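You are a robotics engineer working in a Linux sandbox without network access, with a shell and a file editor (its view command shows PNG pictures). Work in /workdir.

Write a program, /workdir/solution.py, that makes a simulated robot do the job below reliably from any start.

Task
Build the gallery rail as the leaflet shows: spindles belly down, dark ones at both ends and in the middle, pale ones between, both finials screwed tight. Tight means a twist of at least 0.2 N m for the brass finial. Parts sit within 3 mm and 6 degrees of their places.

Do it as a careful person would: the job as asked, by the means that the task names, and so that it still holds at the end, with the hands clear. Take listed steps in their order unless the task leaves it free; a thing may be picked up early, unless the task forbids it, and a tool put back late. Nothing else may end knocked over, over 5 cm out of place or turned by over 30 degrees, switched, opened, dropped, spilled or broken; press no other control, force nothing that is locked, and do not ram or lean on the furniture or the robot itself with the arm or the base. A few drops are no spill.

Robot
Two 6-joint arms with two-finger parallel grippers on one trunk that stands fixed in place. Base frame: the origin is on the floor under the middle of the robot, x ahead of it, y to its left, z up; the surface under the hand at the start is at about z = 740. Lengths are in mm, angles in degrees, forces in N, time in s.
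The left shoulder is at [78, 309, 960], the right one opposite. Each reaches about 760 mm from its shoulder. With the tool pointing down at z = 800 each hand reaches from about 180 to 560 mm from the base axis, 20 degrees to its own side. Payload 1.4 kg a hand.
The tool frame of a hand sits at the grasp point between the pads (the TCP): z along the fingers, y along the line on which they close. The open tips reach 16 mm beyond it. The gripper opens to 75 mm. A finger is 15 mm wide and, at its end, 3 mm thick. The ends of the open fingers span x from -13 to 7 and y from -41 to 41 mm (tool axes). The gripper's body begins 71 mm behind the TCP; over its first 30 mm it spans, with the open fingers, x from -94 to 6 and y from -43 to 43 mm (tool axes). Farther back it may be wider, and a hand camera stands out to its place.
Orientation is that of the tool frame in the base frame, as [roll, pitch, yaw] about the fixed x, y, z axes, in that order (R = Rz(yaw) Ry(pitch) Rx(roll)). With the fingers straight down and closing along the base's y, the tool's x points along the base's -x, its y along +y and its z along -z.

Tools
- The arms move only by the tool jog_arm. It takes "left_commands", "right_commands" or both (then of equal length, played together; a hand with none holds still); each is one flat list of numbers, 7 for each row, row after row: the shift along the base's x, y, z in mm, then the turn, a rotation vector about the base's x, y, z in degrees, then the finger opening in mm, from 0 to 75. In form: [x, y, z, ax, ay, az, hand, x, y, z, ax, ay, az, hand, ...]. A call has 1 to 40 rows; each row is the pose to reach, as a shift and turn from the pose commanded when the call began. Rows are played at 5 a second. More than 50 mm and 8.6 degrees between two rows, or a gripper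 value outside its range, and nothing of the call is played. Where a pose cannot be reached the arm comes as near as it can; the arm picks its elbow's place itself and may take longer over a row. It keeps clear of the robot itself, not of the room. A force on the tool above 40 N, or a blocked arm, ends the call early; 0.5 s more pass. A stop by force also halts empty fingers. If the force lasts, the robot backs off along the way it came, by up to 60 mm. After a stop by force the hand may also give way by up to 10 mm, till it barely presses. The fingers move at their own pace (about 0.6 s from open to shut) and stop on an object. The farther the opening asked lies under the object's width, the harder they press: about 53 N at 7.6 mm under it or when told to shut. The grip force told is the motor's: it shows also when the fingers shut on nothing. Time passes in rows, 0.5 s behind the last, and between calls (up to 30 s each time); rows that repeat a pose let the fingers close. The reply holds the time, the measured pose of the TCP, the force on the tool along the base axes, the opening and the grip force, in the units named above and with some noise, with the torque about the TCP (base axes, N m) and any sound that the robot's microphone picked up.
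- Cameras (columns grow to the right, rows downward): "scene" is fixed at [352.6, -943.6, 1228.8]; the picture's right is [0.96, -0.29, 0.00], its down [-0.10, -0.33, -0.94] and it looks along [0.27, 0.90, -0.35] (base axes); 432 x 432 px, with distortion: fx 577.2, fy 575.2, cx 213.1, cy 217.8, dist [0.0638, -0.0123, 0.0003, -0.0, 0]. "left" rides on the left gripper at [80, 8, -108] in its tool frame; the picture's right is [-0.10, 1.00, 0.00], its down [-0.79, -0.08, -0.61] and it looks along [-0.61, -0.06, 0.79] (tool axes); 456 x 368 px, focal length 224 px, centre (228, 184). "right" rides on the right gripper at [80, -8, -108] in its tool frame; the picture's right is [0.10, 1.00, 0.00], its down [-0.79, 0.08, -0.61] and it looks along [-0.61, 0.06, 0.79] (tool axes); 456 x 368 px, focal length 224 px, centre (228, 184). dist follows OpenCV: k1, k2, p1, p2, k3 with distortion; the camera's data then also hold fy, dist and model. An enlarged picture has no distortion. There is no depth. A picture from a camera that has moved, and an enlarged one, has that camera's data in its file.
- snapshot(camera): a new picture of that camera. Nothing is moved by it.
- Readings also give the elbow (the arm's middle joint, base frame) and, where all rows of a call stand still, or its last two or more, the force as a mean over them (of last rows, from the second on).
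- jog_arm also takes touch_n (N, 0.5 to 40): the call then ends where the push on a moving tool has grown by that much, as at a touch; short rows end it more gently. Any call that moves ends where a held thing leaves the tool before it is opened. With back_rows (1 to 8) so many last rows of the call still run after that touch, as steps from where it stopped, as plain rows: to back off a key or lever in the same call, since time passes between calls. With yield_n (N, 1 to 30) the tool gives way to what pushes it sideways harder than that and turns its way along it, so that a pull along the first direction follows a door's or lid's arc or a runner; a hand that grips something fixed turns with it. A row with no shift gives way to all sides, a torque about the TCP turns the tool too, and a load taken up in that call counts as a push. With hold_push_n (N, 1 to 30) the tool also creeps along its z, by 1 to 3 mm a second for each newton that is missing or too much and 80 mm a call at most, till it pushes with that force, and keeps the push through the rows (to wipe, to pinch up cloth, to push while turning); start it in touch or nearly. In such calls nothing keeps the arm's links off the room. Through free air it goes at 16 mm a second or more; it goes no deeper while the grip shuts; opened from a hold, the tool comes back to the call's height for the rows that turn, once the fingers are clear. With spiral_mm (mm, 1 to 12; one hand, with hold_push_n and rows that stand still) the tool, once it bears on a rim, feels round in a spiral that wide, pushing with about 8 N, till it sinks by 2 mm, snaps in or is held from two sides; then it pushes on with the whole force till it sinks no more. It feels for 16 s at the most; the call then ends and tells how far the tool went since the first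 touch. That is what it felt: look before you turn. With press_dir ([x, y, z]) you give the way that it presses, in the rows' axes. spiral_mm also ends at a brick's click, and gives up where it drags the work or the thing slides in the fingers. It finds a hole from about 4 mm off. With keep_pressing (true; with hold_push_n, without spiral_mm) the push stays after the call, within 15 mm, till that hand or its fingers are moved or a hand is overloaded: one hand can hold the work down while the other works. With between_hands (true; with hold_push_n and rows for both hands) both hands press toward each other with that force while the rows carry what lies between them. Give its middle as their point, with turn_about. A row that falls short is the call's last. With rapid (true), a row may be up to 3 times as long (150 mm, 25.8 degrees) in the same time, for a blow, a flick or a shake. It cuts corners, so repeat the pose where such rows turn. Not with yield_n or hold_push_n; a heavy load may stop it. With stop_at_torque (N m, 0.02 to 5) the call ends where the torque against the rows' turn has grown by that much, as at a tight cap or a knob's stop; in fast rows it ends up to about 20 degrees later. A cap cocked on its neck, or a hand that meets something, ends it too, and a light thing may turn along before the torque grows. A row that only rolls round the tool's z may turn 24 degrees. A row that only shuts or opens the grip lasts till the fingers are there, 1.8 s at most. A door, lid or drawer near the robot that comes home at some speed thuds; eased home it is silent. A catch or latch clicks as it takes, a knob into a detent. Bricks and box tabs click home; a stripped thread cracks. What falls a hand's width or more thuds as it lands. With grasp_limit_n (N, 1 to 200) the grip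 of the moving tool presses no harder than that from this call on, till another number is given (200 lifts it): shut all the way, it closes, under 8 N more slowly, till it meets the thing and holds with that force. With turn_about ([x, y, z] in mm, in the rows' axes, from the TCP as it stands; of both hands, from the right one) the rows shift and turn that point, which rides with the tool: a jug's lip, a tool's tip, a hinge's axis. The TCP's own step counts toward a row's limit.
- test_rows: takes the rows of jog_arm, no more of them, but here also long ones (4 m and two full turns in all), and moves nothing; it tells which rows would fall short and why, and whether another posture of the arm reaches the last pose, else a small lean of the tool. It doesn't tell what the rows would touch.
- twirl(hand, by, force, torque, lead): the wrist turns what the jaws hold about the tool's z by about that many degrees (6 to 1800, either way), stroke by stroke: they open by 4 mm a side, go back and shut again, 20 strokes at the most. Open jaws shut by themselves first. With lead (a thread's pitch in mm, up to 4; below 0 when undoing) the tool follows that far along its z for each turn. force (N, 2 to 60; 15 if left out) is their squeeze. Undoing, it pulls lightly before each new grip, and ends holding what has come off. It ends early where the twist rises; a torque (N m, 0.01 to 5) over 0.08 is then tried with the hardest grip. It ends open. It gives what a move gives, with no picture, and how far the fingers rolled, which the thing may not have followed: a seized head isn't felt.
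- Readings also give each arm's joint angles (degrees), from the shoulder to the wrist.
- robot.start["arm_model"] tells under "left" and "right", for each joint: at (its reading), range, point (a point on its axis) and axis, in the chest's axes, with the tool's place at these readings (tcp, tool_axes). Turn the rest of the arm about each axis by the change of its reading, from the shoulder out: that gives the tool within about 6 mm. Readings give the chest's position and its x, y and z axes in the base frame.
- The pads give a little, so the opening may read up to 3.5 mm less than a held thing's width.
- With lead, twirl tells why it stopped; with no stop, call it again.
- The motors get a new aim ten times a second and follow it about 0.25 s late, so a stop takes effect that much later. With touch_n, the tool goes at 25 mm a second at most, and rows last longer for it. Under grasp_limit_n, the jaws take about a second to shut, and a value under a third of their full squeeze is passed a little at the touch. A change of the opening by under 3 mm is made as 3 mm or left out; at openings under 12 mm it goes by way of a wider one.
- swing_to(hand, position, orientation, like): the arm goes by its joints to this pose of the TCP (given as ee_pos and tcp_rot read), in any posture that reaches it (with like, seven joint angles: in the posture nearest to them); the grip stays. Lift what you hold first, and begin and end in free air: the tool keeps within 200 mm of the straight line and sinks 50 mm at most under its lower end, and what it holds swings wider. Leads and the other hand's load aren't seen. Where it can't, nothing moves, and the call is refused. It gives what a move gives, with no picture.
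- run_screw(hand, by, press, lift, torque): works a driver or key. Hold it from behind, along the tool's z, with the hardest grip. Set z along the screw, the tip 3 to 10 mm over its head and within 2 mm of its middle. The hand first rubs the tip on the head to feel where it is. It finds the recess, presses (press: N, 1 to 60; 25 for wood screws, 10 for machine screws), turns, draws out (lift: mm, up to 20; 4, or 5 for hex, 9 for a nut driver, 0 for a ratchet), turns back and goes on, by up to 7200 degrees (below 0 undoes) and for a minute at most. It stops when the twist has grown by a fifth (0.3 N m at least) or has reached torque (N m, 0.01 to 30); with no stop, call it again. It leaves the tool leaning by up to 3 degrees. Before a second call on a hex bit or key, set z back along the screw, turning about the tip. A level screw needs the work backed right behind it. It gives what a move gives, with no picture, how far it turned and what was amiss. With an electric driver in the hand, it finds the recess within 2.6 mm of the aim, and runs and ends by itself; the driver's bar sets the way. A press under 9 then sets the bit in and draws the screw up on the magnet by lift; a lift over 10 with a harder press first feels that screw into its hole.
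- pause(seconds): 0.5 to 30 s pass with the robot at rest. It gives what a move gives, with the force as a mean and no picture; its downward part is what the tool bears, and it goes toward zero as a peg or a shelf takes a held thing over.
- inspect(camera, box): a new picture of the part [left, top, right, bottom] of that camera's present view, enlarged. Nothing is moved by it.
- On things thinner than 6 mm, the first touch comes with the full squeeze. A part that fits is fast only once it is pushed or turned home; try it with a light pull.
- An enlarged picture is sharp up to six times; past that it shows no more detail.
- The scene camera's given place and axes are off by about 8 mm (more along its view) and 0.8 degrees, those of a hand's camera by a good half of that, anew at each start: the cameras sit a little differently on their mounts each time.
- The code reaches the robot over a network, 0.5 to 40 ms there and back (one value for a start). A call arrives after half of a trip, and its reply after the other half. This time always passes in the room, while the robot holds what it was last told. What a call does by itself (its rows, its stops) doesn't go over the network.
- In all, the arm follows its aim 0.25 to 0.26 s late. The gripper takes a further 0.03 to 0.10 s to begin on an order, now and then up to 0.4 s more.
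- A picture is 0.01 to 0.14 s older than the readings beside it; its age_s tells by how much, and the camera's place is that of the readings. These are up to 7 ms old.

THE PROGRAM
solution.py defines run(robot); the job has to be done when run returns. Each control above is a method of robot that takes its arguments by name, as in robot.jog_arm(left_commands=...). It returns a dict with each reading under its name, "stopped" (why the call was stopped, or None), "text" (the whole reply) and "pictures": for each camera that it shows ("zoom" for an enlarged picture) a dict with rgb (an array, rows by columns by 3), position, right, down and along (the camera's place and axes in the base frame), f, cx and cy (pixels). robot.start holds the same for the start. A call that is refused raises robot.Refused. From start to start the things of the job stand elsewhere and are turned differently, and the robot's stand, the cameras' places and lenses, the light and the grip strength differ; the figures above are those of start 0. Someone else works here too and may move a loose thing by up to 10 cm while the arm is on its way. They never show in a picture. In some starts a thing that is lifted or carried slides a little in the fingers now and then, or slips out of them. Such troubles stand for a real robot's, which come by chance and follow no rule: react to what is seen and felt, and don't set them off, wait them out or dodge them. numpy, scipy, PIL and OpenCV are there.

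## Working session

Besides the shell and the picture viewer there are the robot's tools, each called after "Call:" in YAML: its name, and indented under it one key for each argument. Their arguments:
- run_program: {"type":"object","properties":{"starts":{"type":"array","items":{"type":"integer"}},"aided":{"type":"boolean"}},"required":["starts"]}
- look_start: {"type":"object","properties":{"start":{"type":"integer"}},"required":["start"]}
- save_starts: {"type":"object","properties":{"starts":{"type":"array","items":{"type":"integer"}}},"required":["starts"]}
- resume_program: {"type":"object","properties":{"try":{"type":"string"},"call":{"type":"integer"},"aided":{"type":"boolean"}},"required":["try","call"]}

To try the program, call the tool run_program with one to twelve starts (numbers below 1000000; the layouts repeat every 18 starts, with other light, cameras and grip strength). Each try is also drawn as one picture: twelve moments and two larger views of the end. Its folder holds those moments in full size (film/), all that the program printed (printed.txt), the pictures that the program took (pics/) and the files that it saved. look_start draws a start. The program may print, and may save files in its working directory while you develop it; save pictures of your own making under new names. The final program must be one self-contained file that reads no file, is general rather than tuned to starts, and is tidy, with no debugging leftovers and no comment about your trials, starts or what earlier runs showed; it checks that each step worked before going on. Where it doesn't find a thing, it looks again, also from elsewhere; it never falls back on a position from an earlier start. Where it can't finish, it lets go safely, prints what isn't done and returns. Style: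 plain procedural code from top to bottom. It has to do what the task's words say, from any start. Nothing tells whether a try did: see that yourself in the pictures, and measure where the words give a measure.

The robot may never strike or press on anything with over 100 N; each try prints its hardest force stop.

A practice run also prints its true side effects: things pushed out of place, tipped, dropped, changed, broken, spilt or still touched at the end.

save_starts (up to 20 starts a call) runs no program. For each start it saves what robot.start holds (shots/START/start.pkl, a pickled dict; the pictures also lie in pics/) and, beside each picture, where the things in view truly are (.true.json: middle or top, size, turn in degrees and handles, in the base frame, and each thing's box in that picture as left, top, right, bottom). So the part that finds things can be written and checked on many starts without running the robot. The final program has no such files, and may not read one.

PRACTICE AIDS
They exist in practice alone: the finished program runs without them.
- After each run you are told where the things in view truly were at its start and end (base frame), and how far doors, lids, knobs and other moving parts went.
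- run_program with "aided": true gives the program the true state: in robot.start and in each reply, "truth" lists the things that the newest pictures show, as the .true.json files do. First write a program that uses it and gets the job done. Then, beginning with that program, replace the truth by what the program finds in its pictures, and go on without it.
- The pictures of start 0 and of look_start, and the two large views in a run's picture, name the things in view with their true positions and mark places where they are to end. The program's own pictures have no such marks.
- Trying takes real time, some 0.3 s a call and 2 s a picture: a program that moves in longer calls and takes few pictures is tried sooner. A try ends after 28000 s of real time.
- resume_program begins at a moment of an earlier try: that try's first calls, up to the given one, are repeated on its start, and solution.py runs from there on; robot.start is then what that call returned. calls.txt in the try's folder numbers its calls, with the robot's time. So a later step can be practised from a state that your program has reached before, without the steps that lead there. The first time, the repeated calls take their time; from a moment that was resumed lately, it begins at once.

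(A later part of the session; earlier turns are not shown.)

```bash
cd /workdir && cat src/30_motion.py src/40_calib.py
```

```text
# ---------------------------------------------------------------- moving and looking

def note(job, reply):
    """Keeps a reply's readings, and follows how far each arm lags in the backlash of its first joint."""
    before = {hand: read_joints(job, hand)[0] for hand in HANDS}
    job["reading"].update(reply)
    for hand in HANDS:
        job["lag"][hand] = np.clip(job["lag"][hand] + before[hand] - read_joints(job, hand)[0], -BASE_PLAY, BASE_PLAY)
    return reply


def read_pose(job, hand):
    return (np.array(job["reading"][hand + "_ee_pos"], float),
            Rotation.from_euler("xyz", job["reading"][hand + "_tcp_rot"], degrees=True).as_matrix())


def read_joints(job, hand, pose=None):
    rough = np.array(job["reading"][hand + "_joint angles"], float)[JOINTS]
    return solve_joints(job["arm"][hand], pose or read_pose(job, hand), rough)[0]


def link_joints(job, hand, pose=None):
    return read_joints(job, hand, pose) + np.eye(6)[0] * job["lag"][hand]


def here(job, hand):
    """The tool's true pose."""
    return true_tool(job["arm"][hand], link_joints(job, hand))


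def gap(job, hand):
    return job["reading"][hand + "_finger_gap"]


def play(job, paths, **options):
    """Plays equally long lists of motor poses, one for each moving hand. Tells why it was stopped."""
    for first in range(0, len(next(iter(paths.values()))), 40):
        rows = {}
        for hand, path in paths.items():
            p, rotation = job["command"][hand]
            rows[hand + "_commands"] = [float(x) for pose in path[first:first + 40] for x in
                                        (*(pose[0] - p), *turn_vector(pose[1] @ rotation.T), job["opening"][hand])]
        reply = note(job, job["robot"].jog_arm(**rows, **options))
        stopped = reply["stopped"] or ("out of reach" if "out of reach" in reply["text"] else None)
        for hand, path in paths.items():
            job["command"][hand] = read_pose(job, hand) if stopped else path[first:first + 40][-1]
        if stopped:
            return stopped
    return None


def motor_pose(job, hand, pose):
    arm = job["arm"][hand]
    return forward(arm, joints_for(arm, pose, read_joints(job, hand))[0])[0]


def line(job, starts, ends, step):
    """Straight paths for the hands between motor poses; the tools turn as their joints would take them."""
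    joints = {hand: [solve_joints(job["arm"][hand], pose, read_joints(job, hand))[0] for pose in (starts[hand], ends[hand])]
              for hand in ends}
    count = int(np.ceil(max(max(np.linalg.norm(ends[hand][0] - starts[hand][0]) / step for hand in ends), 1)))
    while True:
        paths = {}
        for hand, (a, b) in joints.items():
            whole = turn_vector(ends[hand][1] @ starts[hand][1].T)
            wide = np.linalg.norm(whole) > 60 or abs(b[5] - a[5]) > 90
            paths[hand] = [(starts[hand][0] + t * (ends[hand][0] - starts[hand][0]),
                            forward(job["arm"][hand], a + t * (b - a))[0][1] if wide else turn(whole * t) @ starts[hand][1])
                           for t in np.arange(1, count + 1) / count]
        turns = [np.linalg.norm(turn_vector(b[1] @ a[1].T))
                 for hand, path in paths.items() for a, b in zip([starts[hand]] + path, path)]
        if max(turns) < min(8, 2 + step / 4) or count > 150:
            return paths
        count += 1 + count // 8


def raised(job, hand, path):
    """A path of motor poses with those raised at which the hand or its load would hang too low."""
    arm, q, rows = job["arm"][hand], read_joints(job, hand), []
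    for pose in path:
        q = solve_joints(arm, pose, q)[0]
        tool = true_tool(arm, q)
        rows.append(shifted(pose, above(tool, job["load"].get(hand))[0] - tool[0]))
    return rows


def move(job, poses, step=35, hold=0, high=False, **options):
    """Takes the tools in straight lines to true poses, by some mm a row. Tells why it was stopped."""
    paths = line(job, job["command"], {hand: motor_pose(job, hand, pose) for hand, pose in poses.items()}, step)
    if high:
        paths = {hand: raised(job, hand, path[:-1]) + path[-1:] for hand, path in paths.items()}
    return play(job, {hand: path + path[-1:] * hold for hand, path in paths.items()}, **options)


def travel(job, poses, step=35, high=False):
    """A move through free air, with time to settle; what is left of the way after a stop or a lost aim is made up."""
    for _ in range(3):
        stopped = move(job, poses, step, 1 + int(step / 8), high)
        check_loads(job)
        if stopped and "force" in stopped:
            raise Trouble("the arm met something on its way")
        astray = [hand for hand in poses if np.linalg.norm(read_pose(job, hand)[0] - job["command"][hand][0]) > 16
                  or np.linalg.norm(turn_vector(read_pose(job, hand)[1] @ job["command"][hand][1].T)) > 3.5]
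        if not stopped and not astray:
            return
        for hand in astray:
            job["command"][hand] = read_pose(job, hand)


def check_loads(job):
    for hand, (kind, _) in list(job["load"].items()):
        if gap(job, hand) < GRIP_RADIUS[kind] / 2:
            del job["load"][hand]
            raise Trouble(f"a {kind} slipped out of the {hand} hand")


def fly(job, poses):
    """Takes the tools up, and over all things to poses."""
    tops = {hand: above(here(job, hand), job["load"].get(hand)) for hand in poses}
    if any(top[0][2] > here(job, hand)[0][2] + 6 for hand, top in tops.items()):
        travel(job, tops, 20)
    travel(job, poses, high=True)


def set_fingers(job, openings, **options):
    job["opening"].update(openings)
    return play(job, {hand: [job["command"][hand]] * 2 for hand in openings}, **options)


def park_pose(hand):
    return np.array([270.0, SIDE[hand] * 440, 1000]), tool_rotation(SIDE[hand] * 15, 0)


def park(job, hands):
    away = [hand for hand in hands if np.linalg.norm(here(job, hand)[0] - park_pose(hand)[0]) > 25]
    if away:
        fly(job, {hand: park_pose(hand) for hand in away})


def place_view(job, view):
    """Sets a view's true camera and tool poses from the arm's errors as they are known now."""
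    arm = job["arm"][view["hand"]]
    view["tool"] = true_tool(arm, view["q"])
    view["camera"] = compose(view["tool"], true_mount(arm))
    return view


def look(job, hand, box=None):
    """A view from a hand's camera, of the whole picture or of a box in it."""
    if box is None:
        picture = job["robot"].snapshot(camera=hand)["pictures"][hand]
    else:
        picture = job["robot"].inspect(camera=hand, box=[int(round(x)) for x in box])["pictures"]["zoom"]
    tool = compose(picture_pose(picture), inverse(job["arm"][hand]["mount"]))
    return place_view(job, {"hand": hand, "rgb": np.asarray(picture["rgb"]), "f": picture["f"], "gap": gap(job, hand),
                            "centre": np.array([picture["cx"], picture["cy"]]) - 0.5, "q": link_joints(job, hand, tool)})


def look_at(job, hand, points, margin):
    """An enlarged view that holds the points with some mm round them."""
    arm = job["arm"][hand]
    size = arm["size"]
    pixels, depth = project(dict(arm, camera=compose(here(job, hand), true_mount(arm))), np.atleast_2d(points))
    room = (margin * arm["f"] / np.maximum(depth, 40))[:, None]
    low, high = np.clip((pixels - room).min(0), 0, size), np.clip((pixels + room).max(0), 0, size)
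    span = size * np.clip(((high - low) / size).max(), 1 / 6, 1)
    low = np.clip((low + high - span) / 2, 0, size - span)
    return look(job, hand, [*low, *(low + span)])


def look_wide(job, hand):
    """The two quarters of the picture that the gripper leaves free, each enlarged."""
    width, height = job["arm"][hand]["size"]
    return [look(job, hand, [left, 0, left + width / 2, height / 2]) for left in (0, width / 2)]


# ---------------------------------------------------------------- colours and holes

def tints(view):
    """Each pixel's log ratios red/green and red/blue, beyond those of the table's top."""
    if "tints" not in view:
        log = np.log(cv2.GaussianBlur(view["rgb"].astype(np.float32), (0, 0), 1.0) + 6)
        ratios = log[..., :1] - log[..., 1:]
        rows, columns = np.mgrid[4:log.shape[0]:8, 4:log.shape[1]:8].reshape(2, -1)
        ground = on_plane(view, np.c_[columns, rows], TABLE)
        table = (free_mask(view)[rows, columns] > 0) & (np.abs(ground[:, :2] - [460, 0]) < [230, 560]).all(1)
        found = ratios[rows, columns][table | (table.sum() < 60)]
        view["tints"] = ratios - np.median(found[found[:, 1] <= np.percentile(found[:, 1], 75)], axis=0)
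    return view["tints"]


def ramp(values, low, high):
    return np.clip((values - low) / (high - low), 0, 1).astype(np.float32)


def colour_map(view, colour):
    """How much (0 to 1) each pixel looks like any wood, the red wood, the blocks' wood or brass."""
    if ("colour", colour) not in view:
        red, warm = np.moveaxis(tints(view), -1, 0)
        ruddy = red - 0.33 * warm
        view["colour", colour] = free_mask(view) * {
            "wood": lambda: ramp(warm, 0.22, 0.4),
            "red": lambda: ramp(warm, 0.3, 0.5) * ramp(ruddy, 0.085, 0.12),
            "tan": lambda: ramp(warm, 0.25, 0.42) * ramp(ruddy, 0.125, 0.095) * ramp(ruddy, -0.04, 0),
            "brass": lambda: ramp(warm, 0.3, 0.55) * ramp(ruddy, 0.005, -0.025)}[colour]()
    return view["colour", colour]


def find_holes(view):
    """Pixel places of small dark spots with wood all round them."""
    red = cv2.GaussianBlur(view["rgb"][..., 0].astype(np.float32), (0, 0), 0.8)
    ground = cv2.morphologyEx(red, cv2.MORPH_CLOSE, cv2.getStructuringElement(cv2.MORPH_ELLIPSE, (33, 33)))
    labels, _ = ndimage.label(red < 0.65 * ground)
    wood, spots = colour_map(view, "wood"), []
    for label, box in enumerate(ndimage.find_objects(labels), 1):
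        if any(part.start < 4 or part.stop > size - 4 for part, size in zip(box, red.shape)):
            continue
        box = tuple(slice(part.start - 4, part.stop + 4) for part in box)
        spot = labels[box] == label
        if not 5 <= spot.sum() < 900:
            continue
        wide = ndimage.binary_dilation(spot, iterations=2)
        ring = ndimage.binary_dilation(wide, iterations=2) & ~wide
        light = np.median(red[box][ring])
        if wood[box][ring].mean() > 0.9 and red[box][spot].min() < 0.58 * light:
            weight = ramp(red[box], 0.85 * light, 0.5 * light) * wide
            spots.append((np.mgrid[box] * weight).sum((1, 2))[::-1] / weight.sum())
    return np.array(spots).reshape(-1, 2)


def board_pose(place):
    """The pose of a board that lies on the table at (x, y, heading)."""
    return np.array([place[0], place[1], TABLE]), yawed(place[2])


def on_board(kind, pose, along, across=0.0):
    """Points on a board's top."""
    along, across = np.broadcast_arrays(np.asarray(along, float), across)
    return pose[0] + np.stack([along, across, np.full(along.shape, BOARD[kind][2])], -1) @ pose[1].T


def colour_at(views, colour, points):
    """The mean of a colour at points over the views that show them, and whether any does."""
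    pixels = [project(view, points)[0] for view in views]
    seen = sum(sample(free_mask(view), p) for view, p in zip(views, pixels))
    return sum(sample(colour_map(view, colour), p) for view, p in zip(views, pixels)) / np.maximum(seen, 0.5), seen > 0.5


def hole_rows(points):
    """Rows of evenly spaced points: for each the points' numbers and their steps along the row."""
    rows = []
    for i, j in itertools.combinations(range(len(points)), 2):
        if not 0.8 < np.linalg.norm(points[j] - points[i]) / PITCH < 1.25 or any({i, j} <= set(r[0]) for r in rows):
            continue
        row = {0: i, 1: j}
        for way in (1, -1):
            for _ in range(9):
                last, before = sorted(row)[::-way][:2]
                pace = (points[row[last]] - points[row[before]]) / abs(last - before)
                misses = [np.linalg.norm(points - points[row[last]] - n * pace, axis=1) / (2 + 2 * n) for n in (1, 2, 3)]
                n = next((n for n, miss in enumerate(misses) if miss.min() < 1), None)
                if n is None:
                    break
                row[last + way * (n + 1)] = int(misses[n].argmin())
        if len(row) >= 4:
            rows.append((list(row.values()), np.array(list(row))))
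    return rows


def hole_rays(views):
    """The rays to the holes that the views from one place show."""
    for view in views:
        if "holes" not in view:
            view["holes"] = find_holes(view)
    return np.vstack([(view["holes"] - view["centre"]) / view["f"] for view in views])


def ray_points(view, rays, height):
    return on_plane(view, rays * view["f"] + view["centre"], height)


def rail_misfit(views, kind, pose, scale):
    """How many points on a rail lack its colour, or beside it have it, and how many points were seen."""
    half, centre = BOARD[kind][1] / 2, on_board(kind, pose, 0)
    along, across = (a.ravel() for a in np.meshgrid(np.arange(-273, 274, 14.0), [-half - 6, -half + 4, half - 4, half + 6]))
    inside = (np.abs(along) < RAIL_LENGTH / 2) & (np.abs(across) < half)
    points, eye = on_board(kind, pose, along, across), centre + (views[0]["camera"][0] - centre) / scale
    flank = hidden_by(kind, pose, eye + (points - eye) * (eye[2] - TABLE) / (eye[2] - centre[2]), eye) & ~inside
    wood, seen = colour_at(views, "red", centre + (points - centre) * scale)
    return (np.abs(wood - inside) * (seen & ~flank)).sum(), seen.sum()


def name_holes(views):
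    """Tells by the rails' ends and widths which holes the views from one place show: {rail: (rays, places along it)}."""
    rays, named = hole_rays(views), {}
    points = ray_points(views[0], rays, TABLE + 16)
    for members, steps in hole_rows(points):
        pace, origin = np.polyfit(steps, points[members], 1)
        if pace[1] < 0:
            pace, steps = -pace, -steps
        guesses = []
        for kind, middle in itertools.product(RAILS, np.arange(steps.max() - 5.5, steps.min() + 5.6)):
            pose = board_pose(np.r_[(origin + middle * pace)[:2], heading(pace)])
            misfit, seen = rail_misfit(views, kind, pose, np.linalg.norm(pace) / PITCH)
            guesses.append((misfit + 4 * (np.abs(steps - middle) > 5).sum(), seen, kind, (steps - middle) * PITCH))
        guesses.sort(key=lambda guess: guess[0])
        if len(guesses) > 1 and guesses[0][0] < min(0.15 * guesses[0][1], guesses[1][0] - 3):
            _, _, kind, along = guesses[0]
            real = np.abs(along) < HOLES[kind][-1][0] + 1
            if real.sum() > len(named.get(kind, [[]])[0]):
                named[kind] = rays[members][real], along[real]
    return named


def match_holes(views, poses, gate):
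    """Like name_holes, but by nearness to where the rails' holes are expected."""
    rays, named = hole_rays(views), {}
    for kind, pose in poses.items():
        along = np.array([place for place, _ in HOLES[kind]])
        holes = on_board(kind, pose, along)
        apart = np.linalg.norm(ray_points(views[0], rays, holes[0, 2])[:, None] - holes, axis=2)
        near = apart.min(1) < gate
        if near.sum() >= 2:
            named[kind] = rays[near], along[apart.argmin(1)[near]]
    return named


# ---------------------------------------------------------------- calibration

def error_motions(arm, view, points):
    """How points seem to move, for the camera, with each of the arm's errors."""
    base = base_error(arm)
    _, pivots, axes = forward(arm, view["q"] + joint_errors(arm, view["q"]))
    pivots, axes = base[0] + pivots @ base[1].T, axes @ base[1].T
    eye, camera_axes = view["camera"][0], view["camera"][1].T

    def swing(axis, pivot):
        return np.radians(np.cross(axis, points - pivot))

    joints = [swing(axis, pivot) for axis, pivot in zip(axes, pivots)]
    return -np.array(joints + [joints[i + 1] * torque for i, torque in enumerate(gravity_torques(arm, view["q"]))]
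                     + [way + 0 * points for way in np.eye(3)] + [swing(axis, pivots[0]) for axis in np.eye(3)[:2]]
                     + [way + 0 * points for way in camera_axes] + [swing(axis, eye) for axis in camera_axes])


def ray_rates(view, points, moves):
    """The rays to points, and their change with each of the moves."""
    local, moves = (points - view["camera"][0]) @ view["camera"][1], moves @ view["camera"][1]
    rays = local[:, :2] / local[:, 2:]
    return rays.ravel(), ((moves[..., :2] - moves[..., 2:] * rays) / local[:, 2:]).reshape(len(moves), -1).T


def solve_errors(job, sightings, places):
    """Adjusts both arms' errors and the rails' places to the holes and fingertips seen. Gives each rail sighting's miss."""
    count = len(ERROR_MEAN)
    first = {"left": 0, "right": count, **{kind: 2 * count + 3 * i for i, kind in enumerate(places)}}
    spread = np.r_[ERROR_SPREAD, ERROR_SPREAD, [100, 100, 30] * len(places)]
    play_of_joints = np.array([0.03, 0.03, 0.03, 0.04, 0.06, 0.08])
    for softness in (0.1, 0.1, 0.3, 0.5, 0.5, 0.5):
        normal, misses = np.diag(spread ** -2.0), []
        right = np.concatenate([ERROR_MEAN - job["arm"][hand]["errors"] for hand in HANDS] + [ZERO] * len(places)) / spread ** 2
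        for number, (view, named) in enumerate(sightings):
            arm, own = job["arm"][view["hand"]], slice(first[view["hand"]], first[view["hand"]] + count)
            place_view(job, view)
            offsets, rates = [], []
            for kind, (rays, where) in named.items():
                points = (on_board(kind, board_pose(places[kind]), where) if kind in RAILS
                          else view["tool"][0] + where @ view["tool"][1].T)
                moves = np.zeros((len(spread), *points.shape))
                moves[own] = error_motions(arm, view, points)
                if kind in RAILS:
                    moves[first[kind]:first[kind] + 2] = np.eye(3)[:2, None]
                    moves[first[kind] + 2] = np.radians(np.cross(UP, points - board_pose(places[kind])[0]))
                else:
                    moves[own][:15] = 0
                predicted, rate = ray_rates(view, points, moves)
                offsets.append(rays.ravel() - predicted)
                rates.append(rate)
                if kind in RAILS:
                    misses.append((np.median(np.linalg.norm(offsets[-1].reshape(-1, 2), axis=1)), number, kind))
            if named:
                offset, rate = np.concatenate(offsets), np.vstack(rates)
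                loose = rate[:, own][:, :6] * play_of_joints
                weight = np.linalg.inv(np.diag(0.0008 ** 2 + (offset * softness) ** 2) + loose @ loose.T)
                normal += rate.T @ weight @ rate
                right += rate.T @ weight @ offset
        step = np.linalg.solve(normal, right)
        for hand in HANDS:
            job["arm"][hand]["errors"] += step[first[hand]:first[hand] + count]
        for kind in places:
            places[kind] = places[kind] + step[first[kind]:first[kind] + 3]
    return misses


def rail_place(view, kind, rays, along):
    pace, middle = np.polyfit(along, ray_points(view, rays, TABLE + BOARD[kind][2]), 1)
    return np.r_[middle[:2], heading(pace)]


def fit_arms(job, stations, tips):
    """Calibrates both arms on the views from all stations. Gives the rails' poses, or None if it didn't work out."""
    for _ in range(2):
        sightings = [(views[0], name_holes([place_view(job, view) for view in views])) for views in stations]
        while True:
            found = {kind: [rail_place(view, kind, *named[kind]) for view, named in sightings if kind in named] for kind in RAILS}
            places = {kind: np.median(found[kind], axis=0) for kind in RAILS if found[kind]}
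            miss, number, kind = max(solve_errors(job, sightings + tips, places), default=(0, 0, None))
            if miss < 0.012:
                break
            del sightings[number][1][kind]
    for gate in (8, 3):
        poses = {kind: board_pose(place) for kind, place in places.items()}
        sightings = [(views[0], match_holes([place_view(job, view) for view in views], poses, gate)) for views in stations]
        solve_errors(job, sightings + tips, places)
    seen = [sum(view["hand"] == hand and bool(named) for view, named in sightings) for hand in HANDS]
    return {kind: board_pose(place) for kind, place in places.items()} if len(places) == 2 and min(seen) >= 6 else None


def see_fingertips(job, hand):
    """Where the camera sees the tips of the open fingers."""
    tips = []
    for side in (-1, 1):
        tool, tip = here(job, hand), np.array([[5, side * 39.2, 15.5]])
        view = look_at(job, hand, tool[0] + (tip - [0, 0, 6]) @ tool[1].T, 22)
        fitted, share, _ = fit_outline([view], side, view["tool"], [slide(way, 6, 11) for way in view["camera"][1].T[:2]])
        if share > 0.65:
            ray = (project(view, fitted[0] + tip @ fitted[1].T)[0] - view["centre"]) / view["f"]
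            tips.append((view, {"finger": (ray, tip)}))
    return tips


# Tool poses (x, y, z, yaw, pitch) of the left hand for looking round; the right hand's are mirrored.
ROUND = [(330, 80, 1000, 0, 20), (300, 130, 1000, 0, 0), (300, 420, 1000, 0, 0), (400, 430, 1000, 0, 22),
         (440, 230, 1000, 0, 22), (430, 400, 970, -65, 22), (420, 170, 970, 55, 22)]
CLOSER = [(480, 130, 930, -80, 12), (420, 60, 910, -20, 0), (430, 120, 920, -25, 45), (510, 200, 920, -50, 32),
          (400, 120, 910, 25, 18)]


def lookout(hand, spot):
    x, y, z, yaw, pitch = spot
    return np.array([x, SIDE[hand] * y, z], float), tool_rotation(SIDE[hand] * yaw, pitch)


def calibrate(job):
    """Finds each arm's errors from pictures of the rails' holes and of its fingertips. Gives the rails' poses and the views."""
    for lean in (0, 8, -8):
        stations, tips = [], []
        for hand in HANDS:
            tips += see_fingertips(job, hand)
            for spot in ROUND + CLOSER:
                job["opening"][hand] = 75 if spot in CLOSER[1:3] else 0
                travel(job, {hand: lookout(hand, np.add(spot, [0, 0, 0, lean, 0]))})
                if job["opening"][hand]:
                    set_fingers(job, {hand: 75})
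                    tips += see_fingertips(job, hand)
                stations.append(look_wide(job, hand))
            job["opening"][hand] = 75
            park(job, [hand])
        rails = fit_arms(job, stations, tips)
        if rails:
            return rails, [place_view(job, view) for views in stations for view in views]
        for hand in HANDS:
            job["arm"][hand]["errors"] = ERROR_MEAN.copy()
    raise Trouble("the two rails weren't found")
```

```bash
cd /workdir && cat src/50_find.py src/60_plan.py
```

```text
# ---------------------------------------------------------------- finding the parts

def length_of(kind):
    return PROFILE[kind][-1][0]


def radius_of(kind):
    return max(radius for _, radius in PROFILE[kind])


def along_axis(pose, heights):
    return pose[0] + np.multiply.outer(heights, pose[1][:, 2])


def middle_of(thing):
    kind = thing["kind"]
    return along_axis(thing["pose"], length_of(kind) / 2 if kind in PROFILE else BOARD[kind][2])


def upright(pose):
    return pose[1][2, 2] > 0.9


def standing(point):
    return np.array(point, float), np.eye(3)


def lying(kind, middle, angle):
    """The pose of a turned part that lies on the table with its middle at (x, y) and its top toward a heading."""
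    rotation = yawed(angle) @ turn([0, 90, 0])
    return np.array([*middle[:2], TABLE + radius_of(kind)]) - rotation[:, 2] * length_of(kind) / 2, rotation


def new_thing(job, kind, colour, pose=None, on=None, done=False):
    """A thing is 'seen' while its pose on the table is known, and moves with what it is 'on'."""
    job["things"].append({"kind": kind, "colour": colour, "pose": pose, "seen": pose is not None, "on": on, "done": done})
    return job["things"][-1]


def set_pose(job, thing, pose):
    for other in job["things"]:
        if other["on"] is thing:
            other["pose"] = compose(pose, compose(inverse(thing["pose"]), other["pose"]))
    thing.update(pose=pose, seen=True)


def solids(job, *but):
    """(kind, pose) of all that is known to be on the table, save some things."""
    return [(thing["kind"], thing["pose"]) for thing in job["things"]
            if thing["seen"] and (thing["on"] or thing)["seen"] and not any(thing is other for other in but)]


def convex_pieces(kind, pose, grow=0.0):
    """Sets of points whose convex hulls make up a part, grown by some mm."""
    if kind in BOARD:
        length, width, height = BOARD[kind]
        pieces = np.array([list(itertools.product((-1, 1), (-1, 1), (0, 1)))]) * [length / 2 + grow, width / 2 + grow, height + grow]
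    else:
        angles = np.linspace(0, 2 * np.pi, 16, endpoint=False)
        rings = np.array([np.c_[(r + grow) * np.cos(angles), (r + grow) * np.sin(angles), np.full(16, h)] for h, r in PROFILE[kind]])
        rings[[0, -1], :, 2] += [[-grow], [grow]]
        pieces = np.concatenate([rings[:-1], rings[1:]], axis=1)
    return pose[0] + pieces @ pose[1].T


def silhouette(view, parts, grow=0.0):
    """1 where the picture shows one of the parts, given as (kind, pose)."""
    mask = np.zeros(view["rgb"].shape[:2], np.uint8)
    for kind, pose in parts:
        pixels, depth = project(view, convex_pieces(kind, pose, grow))
        if depth.max() > 20 and (pixels.max((0, 1)) > 0).all() and (pixels.min((0, 1)) < mask.shape[::-1]).all():
            for piece in np.clip(pixels * 8, -1e5, 1e5).round().astype(np.int32):
                cv2.fillConvexPoly(mask, cv2.convexHull(piece), 1, shift=3)
    return mask


def unclaimed(view, known):
    """1 where the picture shows neither the gripper nor one of the known things."""
    return free_mask(view) * (1 - silhouette(view, known, 2.5))


def colour_plans(views, colour, heights, known):
    """Plans of the table at some heights: in what share of the views each cell has the colour."""
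    cells = np.vstack([np.dstack([*PLAN, np.full(PLAN[0].shape, TABLE + height)]) for height in heights]).astype(np.float32)
    hits, counts = 0, 0.3
    for view in views:
        mask = unclaimed(view, known)
        pixels, depth = project(view, cells)
        both = cv2.remap(np.dstack([colour_map(view, colour) * mask, mask]), pixels.astype(np.float32), None, cv2.INTER_LINEAR)
        weight = (depth > 40) * np.minimum(1, (350 / depth) ** 2)
        hits, counts = hits + both[..., 0] * weight, counts + both[..., 1] * weight
    return np.split((hits / counts).astype(np.float32), len(heights))


def patch_score(plan, length, width, angle):
    """How well a rectangle of the colour, with little of it round about, fits at each cell of a plan."""
    reach = np.arange(-int(length / 2 / CELL) - 5, int(length / 2 / CELL) + 6) * CELL
    x, y = np.meshgrid(reach, reach, indexing="ij")
    along, across = np.abs(np.tensordot(yawed(-angle)[:2, :2], [x, y], 1))
    outside = np.maximum(along - length / 2, across - width / 2)
    inner, ring = outside < -1, (outside > 6) & (outside < 13)
    return cv2.filter2D(plan, -1, (inner / inner.sum() - 0.7 * ring / ring.sum()).astype(np.float32))


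def peaks(scores, count, apart):
    """The best places in a stack of score plans, as (x, y) and the plan's number."""
    best, found = np.max(scores, axis=0), []
    while len(found) < count and best.max() > 0.2:
        i, j = np.unravel_index(best.argmax(), best.shape)
        found.append((np.array([PLAN[0][i, j], PLAN[1][i, j]]), int(np.argmax([score[i, j] for score in scores]))))
        best[np.hypot(*(PLAN - found[-1][0][:, None, None])) < apart] = 0
    return found


def guess_poses(views, kind, colour, known, count):
    """Poses on the table at which the colours suggest a thing of this kind; each guess is a list of rivals."""
    angles = np.arange(0, 180, 10.0)
    if kind in BOARD:
        length, width, height = BOARD[kind]
        plan, = colour_plans(views, colour, [height], known)
        angles = np.arange(0, 180, 4.0)
        return [[board_pose([*place, angles[i]])]
                for place, i in peaks([patch_score(plan, length, width, a) for a in angles], count, width)]
    length, width = length_of(kind), 1.7 * radius_of(kind)
    plans = colour_plans(views, colour, [radius_of(kind), 0.45 * length, 0.8 * length], known)
    on_end = peaks([np.mean([patch_score(plan, width, width, 0) for plan in plans], axis=0)], count, 25)
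    on_side = peaks([patch_score(plans[0], length, width, a) for a in angles], count, 25)
    guesses = [[standing([*place, TABLE])] for place, _ in on_end]
    for place, i in on_side:
        turns = (0, 180) if length > 2 * width else range(0, 360, 45)
        guesses.append([lying(kind, place, angles[i] + more) for more in turns])
    return guesses


def best_views(views, kind, pose, known, count):
    """The few views that show most of a thing, the nearer the better."""
    points = along_axis(pose, np.linspace(0, length_of(kind), 5)) if kind in PROFILE else on_board(kind, pose, np.linspace(-0.45, 0.45, 7) * BOARD[kind][0])
    merits = []
    for view in views:
        pixels, depth = project(view, points)
        seen = (sample(free_mask(view), pixels) > 0.9) & (depth > 40)
        for other, other_pose in in_the_way([view], points, known) if seen.any() else ():
            seen &= ~hidden_by(other, other_pose, points, view["camera"][0])
        merits.append((seen * view["f"] / depth).mean() * seen.mean())
    return [views[i] for i in np.argsort(merits)[::-1][:count] if merits[i] > 0]


def in_the_way(views, points, known, margin=20):
    """Those of the known things that may hide some of the points."""
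    paths = np.vstack([(points[:, None] + np.arange(6, 200, 4)[:, None] * unit(view["camera"][0] - points)[:, None]).reshape(-1, 3)
                       for view in views])
    return [(kind, pose) for kind, pose in known if distance_to(kind, pose, paths).min() < margin]


def distance_to(kind, pose, points):
    """Roughly how far points lie outside a part."""
    local = (points - pose[0]) @ pose[1]
    if kind in BOARD:
        half = np.array(BOARD[kind]) / 2
        beyond = np.abs(local - half * UP) - half
    else:
        heights, radii = np.array(PROFILE[kind], float).T
        radius = np.interp(local[..., 2], heights + 1e-6 * np.arange(len(heights)), radii)
        beyond = np.stack([np.hypot(local[..., 0], local[..., 1]) - radius, np.abs(local[..., 2] - heights[-1] / 2) - heights[-1] / 2], -1)
    return np.linalg.norm(np.maximum(beyond, 0), axis=-1) + np.minimum(beyond.max(-1), 0)


def core_points(kind, pose):
    """Points inside a turned part's outline, or on a board's top, for telling its colour."""
    if kind in PROFILE:
        return along_axis(pose, np.linspace(0.2, 0.85, 9) * length_of(kind))
    length, width, _ = BOARD[kind]
    return on_board(kind, pose, *(a.ravel() for a in np.meshgrid(np.linspace(-0.47, 0.47, 15) * length, [-0.35 * width, 0.35 * width])))


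def colour_match(view, kind, colour, pose, known):
    """How well (0 to 1) the colour fills a thing's silhouette and ends at it."""
    inside, around = silhouette(view, [(kind, pose)]), silhouette(view, [(kind, pose)], 5)
    doubtful = [(other, other_pose) for other, other_pose in known if colour != "brass" or other == "finial"]
    front = silhouette(view, in_the_way([view], core_points(kind, pose), known, 4), 1.5)
    weight = free_mask(view) * (1 - front) * np.maximum(inside, around * (1 - silhouette(view, doubtful, 2)))
    found = colour_map(view, colour)
    return (weight * inside * found).sum() / ((weight * np.maximum(inside, found)).sum() + 1e-6)


def fit_resting(views, kind, colour, pose, known, search, turning=0):
    """Fits a thing that may have slid and turned on what it rests on. Gives its pose and how well (0 to 1) it fits."""
    fits = []
    freedoms = [slide(way, 2 + search, search) for way in np.eye(3)[:2]]
    if kind in BOARD or not upright(pose):
        freedoms.append(swivel(UP, core_points(kind, pose).mean(0), 2 + turning, turning))
    for view in best_views(views, kind, pose, known, 3):
        others = in_the_way([view], core_points(kind, pose), known)
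        fitted, share, found = fit_outline([view], kind, pose, freedoms, others)
        fits.append((fitted, np.sqrt(share) * min(1, found / 30) * colour_match(view, kind, colour, fitted, known)))
        if fits[0][1] < 0.15:
            break
    if not fits:
        return pose, 0
    return max(fits[:2], key=lambda fit: fit[1])[0], np.mean([fit for _, fit in fits])


def find_things(views, kind, colour, known, count):
    """Up to count things of a kind on the table, apart from the known ones, as (pose, fit), best first."""
    fits = []
    for rivals in guess_poses(views, kind, colour, known, count + 2):
        turning = 5 if kind in BOARD else 24 if len(rivals) > 2 else 10
        fits.append(max((fit_resting(views, kind, colour, pose, known, 6, turning) for pose in rivals), key=lambda fit: fit[1]))
    found = []
    for pose, fit in sorted(fits, key=lambda fit: -fit[1]):
        core = core_points(kind, pose)
        if fit > GOOD_FIT and all(distance_to(*other, core).min() > 2 for other in known + [(kind, p) for p, _ in found]):
            found.append((pose, fit))
    return found[:count]


def slot_pose(kind, pose, along):
    """The pose of a spindle that stands in a board."""
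    return standing(on_board(kind, pose, along) - TENON * UP)


def find_in_blocks(job, views, missing):
    """Looks into the blocks' slots for missing spindles of one colour."""
    blocks = [thing for thing in job["things"] if thing["kind"] == "block" and thing["seen"]]
    slots = [(block, slot_pose("block", block["pose"], along)) for block in blocks for along in BLOCK_SLOTS]
    for block, pose in slots:
        taken = any(distance_to(*other, along_axis(pose, 50)) < 0 for other in solids(job))
        beside = [("spindle", other) for _, other in slots if other is not pose]
        shown = best_views(views, "spindle", pose, beside, 4)
        if missing and shown and not taken:
            colours = [colour_at([view], missing[0]["colour"], along_axis(pose, np.arange(35, 80, 5)))[0].mean() for view in shown]
            if np.median(colours) > 0.6:
                missing.pop().update(pose=pose, seen=True, on=block)


def survey(job, views):
    """Checks the loose things against the views, and searches them for those that aren't where they were."""
    for kind, colour, _ in KIT:
        group = [thing for thing in job["things"] if (thing["kind"], thing["colour"]) == (kind, colour) and not thing["done"]]
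        for thing in group:
            if thing["on"]:
                thing.update(seen=False, on=None)
            elif thing["seen"]:
                pose, fit = fit_resting(views, kind, colour, thing["pose"], solids(job, thing), 4, 2)
                set_pose(job, thing, pose if fit > GOOD_FIT else thing["pose"])
                thing["seen"] = fit > GOOD_FIT
        if kind == "spindle":
            find_in_blocks(job, views, [thing for thing in group if not thing["seen"]])
        missing = [thing for thing in group if not thing["seen"]]
        for thing, (pose, _) in zip(missing, find_things(views, kind, colour, solids(job), len(missing)) if missing else ()):
            set_pose(job, thing, pose)


# ---------------------------------------------------------------- choosing a grip

def cloud(parts):
    """Balls (x, y, z, radius) that stand for the parts, given as (kind, pose)."""
    balls = [np.zeros((0, 4))]
    for kind, pose in parts:
        if kind in BOARD:
            length, width, _ = BOARD[kind]
            along, across = np.meshgrid(np.linspace(-0.5, 0.5, int(length / 6)) * length, np.linspace(-0.5, 0.5, 5) * width)
            balls.append(np.c_[on_board(kind, pose, along.ravel(), across.ravel()), np.zeros(along.size)])
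        else:
            heights = np.arange(0.4 * radius_of(kind), length_of(kind) - 2, 3)
            balls.append(np.c_[along_axis(pose, heights), np.interp(heights, *np.transpose(PROFILE[kind]))])
    return np.vstack(balls)


def hand_corners(tool):
    boxes = [list(itertools.product(*box.T)) for box in HAND_BOXES]
    return tool[0] + np.vstack(boxes) @ tool[1].T


def finger_points(tool, opening):
    return tool[0] + np.vstack([finger_corners(opening, side) for side in (-1, 1)]) @ tool[1].T


def clearance(tool, opening, balls):
    """How far the hand keeps from the balls, and its body from the table."""
    local = (balls[:, :3] - tool[0]) @ tool[1]
    x, y, z = local.T
    heights, thick, reach = np.array(FINGER[::-1]).T
    half = np.interp(z, heights, thick) / 2
    beyond = [np.c_[np.maximum(x - 7, -np.interp(z, heights, reach) - x), np.abs(np.abs(y) - opening / 2 - half) - half,
                    np.maximum(z - 16, heights[0] - z)]]
    beyond += [np.maximum(low - local, local - high) for low, high in HAND_BOXES]
    nearest = (np.linalg.norm(np.maximum(beyond, 0), axis=2) - balls[:, 3]).min(initial=50)
    return min(nearest, hand_corners(tool)[:, 2].min() - TABLE)


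def above(tool, load=None):
    """The pose raised till the hand and its load, given as (kind, pose in the tool), are over all things."""
    points = [hand_corners(tool), finger_points(tool, 40)]
    if load:
        points.append(convex_pieces(load[0], compose(tool, load[1])).reshape(-1, 3))
    return shifted(tool, max(0, CLEAR - np.vstack(points)[:, 2].min()) * UP)


def pitch_of(tool):
    return np.degrees(np.arctan2(-tool[1][2, 0], -tool[1][2, 2]))


def approach(tool, load=None):
    """Where the way down to a grip begins; a hand that leans far forward comes in at a slant."""
    return shifted(above(tool, load), -3.5 * max(0, pitch_of(tool) - 45) * np.cross(tool[1][:, 1], UP))


def pose_cost(job, hand, tool, top, opening, balls):
    """How awkward a tool pose is, with the way down to it from top; infinite if it can't be had."""
    arm = job["arm"][hand]
    if np.linalg.norm((tool[0] - 130 * tool[1][:, 2] - arm["points"][0])[:2]) > 660:
        return np.inf
    if tool[1][2, 2] > -0.2 or hand_corners(tool)[:, 2].min() < TABLE + 1.5:
        return np.inf
    slanted = np.linalg.norm((top[0] - tool[0])[:2]) > 3
    free = min(clearance(shifted(tool, t * (top[0] - tool[0])), opening, balls) for t in np.arange(0, 0.9 if slanted else 0.1, 0.2))
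    if free < 1.5:
        return np.inf
    q, room = joints_for(arm, tool)
    if room > 2:
        room = min(room, joints_for(arm, top, q)[1])
    if room <= 2:
        return np.inf
    # A nearly straight elbow makes the arm wander.
    tight = max(0, 12 - free) ** 2 + max(0, 12 - room) ** 2 + max(0, 72 - q[2]) ** 2 / 6
    return tight / 8 + abs(pitch_of(tool) - 15) / 10 + abs(q[5]) / 45 + abs(q[4] - 90) / 30


def opening_for(kind):
    return 2 * GRIP_RADIUS[kind] + 14


def grips(kind, pose):
    """The tool poses that grip a turned part, each with the part's pose in the tool."""
    axis = pose[1][:, 2]
    if upright(pose):
        rotations = [tool_rotation(yaw, pitch) for yaw in range(-120, 121, 15) for pitch in (0, 15, 25, 35, 43, 50, 57, 63, 67)]
    else:
        rotations = [tool_rotation(heading(way * axis), pitch) for way in (1, -1) for pitch in range(-45, 56, 5)]
    for rotation in rotations:
        tool = along_axis(pose, GRIP_AT[kind]), rotation
        tool = shifted(tool, max(0, TABLE + 3 - finger_points(tool, 0)[:, 2].min()) * UP)
        across = unit(np.cross(rotation[:, 1], axis))
        yield tool, compose(inverse(tool), (pose[0], np.c_[across, np.cross(axis, across), axis]))


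def spins(point):
    """The poses of a turned part that stands at a point."""
    return [(np.array(point, float), yawed(yaw)) for yaw in range(-180, 180, 15)]


def best_grip(job, thing, goals, pose=None, allowed=None):
    """The least awkward way to take a part, from its own pose or another, to one of some poses, or None."""
    kind = thing["kind"]
    balls, opening, plans = cloud(solids(job, thing)), opening_for(kind), []
    for hand in HANDS:
        at_goal = {}
        for tool, held in grips(kind, pose or thing["pose"]):
            key = tuple(np.round(np.r_[held[0], 20 * held[1][:, 2]]))
            if (allowed and not allowed(held)) or at_goal.get(key, [0])[0] == np.inf:
                continue
            cost = pose_cost(job, hand, tool, approach(tool, (kind, held)), opening, balls)
            if cost < np.inf and key not in at_goal:
                ends = [compose(goal, inverse(held)) for goal in goals]
                costs = [pose_cost(job, hand, end, above(end, (kind, held)), opening, balls)
                         + np.linalg.norm(end[0] - tool[0]) / 300 for end in ends]
                at_goal[key] = min(costs), goals[int(np.argmin(costs))]
            if cost < np.inf and at_goal[key][0] < np.inf:
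                plans.append({"cost": cost + at_goal[key][0], "at goal": at_goal[key][0], "goal": at_goal[key][1],
                              "hand": hand, "tool": tool, "held": held})
    return min(plans, key=lambda plan: plan["cost"], default=None)


def free_spots(job, thing, reserved=()):
    """On each side the best open place for setting a part down."""
    balls, spots = cloud(solids(job, thing) + list(reserved)), []
    for hand in HANDS:
        places = np.array(list(itertools.product(range(250, 440, 15), SIDE[hand] * np.arange(100, 530, 15), [TABLE])))
        free = np.linalg.norm(places[:, None, :2] - balls[:, :2], axis=2).min(1)
        reach = np.linalg.norm((places - job["arm"][hand]["points"][0])[:, :2], axis=1)
        spots.append(places[np.argmin(np.maximum(0, 110 - free) + 0.4 * np.abs(reach - 310))])
    return spots


def step_aside(job, thing, reserved=()):
    """A plan that stands a part on an open place, or else lays it down there so that it can be stood up next."""
    spots = free_spots(job, thing, reserved)
    on_end = [pose for spot in spots for pose in spins(spot)]
    plan = best_grip(job, thing, on_end)
    if plan is None and not upright(thing["pose"]):
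        on_side = [lying(thing["kind"], spot, angle) for spot in spots for angle in range(0, 360, 20)]
        plans = [(best_grip(job, thing, on_end[::2], pose), pose) for pose in on_side]
        plans = sorted((pair for pair in plans if pair[0]), key=lambda pair: pair[0]["cost"])
        plan = next(filter(None, (best_grip(job, thing, [pose]) for _, pose in plans)), None)
    if plan is None:
        raise Trouble(f"a {thing['kind']} can't be gripped where it is")
    return plan


def rail_path(job):
    """Poses for drawing the bottom rail near, between the blocks. It shoves the top rail before it and then backs off."""
    pose, paths = job["bottom"]["pose"], []
    blocks = cloud([(kind, place) for kind, place in solids(job) if kind == "block"])[:, :3]
    start = np.r_[pose[0][:2], heading(pose[1][:, 0])]
    nearest = WORK_X - RAILS_APART + (BOARD["bottom"][1] + BOARD["top"][1]) / 2
    for y in range(-150, 151, 10):
        path = [board_pose(place) for place in (*np.linspace(start, [nearest, y, 90], 7)[1:], [WORK_X, y, 90])]
        free = min(distance_to("bottom", step, blocks).min(initial=100) for step in path)
        paths.append((10 * max(0, 35 - free) + abs(y), path))
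    return min(paths, key=lambda option: option[0])[1]


def handle_grip(job, hand, handle, path):
    """The best tool pose for gripping a rod or its post, and for following the bottom rail along a path."""
    kind, rail = handle["kind"], job["bottom"]["pose"]
    fixed = cloud(solids(job, job["top"], job["bottom"], *(thing for thing in job["things"] if thing["on"] is job["bottom"])))
    options = []
    for tool, _ in grips(kind, handle["pose"]):
        cost = pose_cost(job, hand, tool, approach(tool), opening_for(kind), cloud(solids(job, handle)))
        for pose in (compose(step, compose(inverse(rail), tool)) for step in path if cost < np.inf):
            cost += pose_cost(job, hand, pose, pose, opening_for(kind), fixed) / 3
        options.append((cost, tool))
    cost, tool = min(options, key=lambda option: option[0])
    if cost == np.inf:
        raise Trouble("the bottom rail can't be drawn near")
    return tool


def watch_pose(job, hand, point, working):
    """A pose from which a hand's camera sees a point from the side, while the other tool is at a working pose."""
    arm, other = job["arm"][hand], job["arm"][OTHER[hand]]
    joints = forward(other, joints_for(other, working)[0])[1]
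    busy = np.vstack([hand_corners(working), working[0], np.linspace(joints[2], joints[4], 6)])
    facing = unit((point - compose(working, other["mount"])[0]) * [1, 1, 0])
    sights, options = point + np.outer([1, 12, 30, 50], UP), []
    for way, distance, slope in itertools.product((25, 40, 55, 70, 85, 100), (280, 340, 420), (0.55, 0.8)):
        rotation = tool_rotation(-SIDE[hand] * way, 65 - np.degrees(np.arctan(slope)))
        forth = yawed(-SIDE[hand] * way)[:, 0]
        eye = point + distance * (slope * UP - forth)
        tool = eye - rotation @ arm["mount"][0], rotation
        apart = np.linalg.norm(np.vstack([hand_corners(tool), tool[0]])[:, None] - busy, axis=2).min()
        if apart > 110 and above(tool)[0][2] < tool[0][2] + 1 and joints_for(arm, tool)[1] > 5:
            hidden = sum(hidden_by(kind, pose, sights, eye).sum() for kind, pose in solids(job) if kind != "rod")
            options.append((hidden + 4 * (forth @ facing) ** 2 + abs(way - 60) / 40 + distance / 300 + slope + 100 / apart, tool))
    if not options:
        raise Trouble(f"the {hand} hand has no place to watch from")
    return min(options, key=lambda option: option[0])[1]
```

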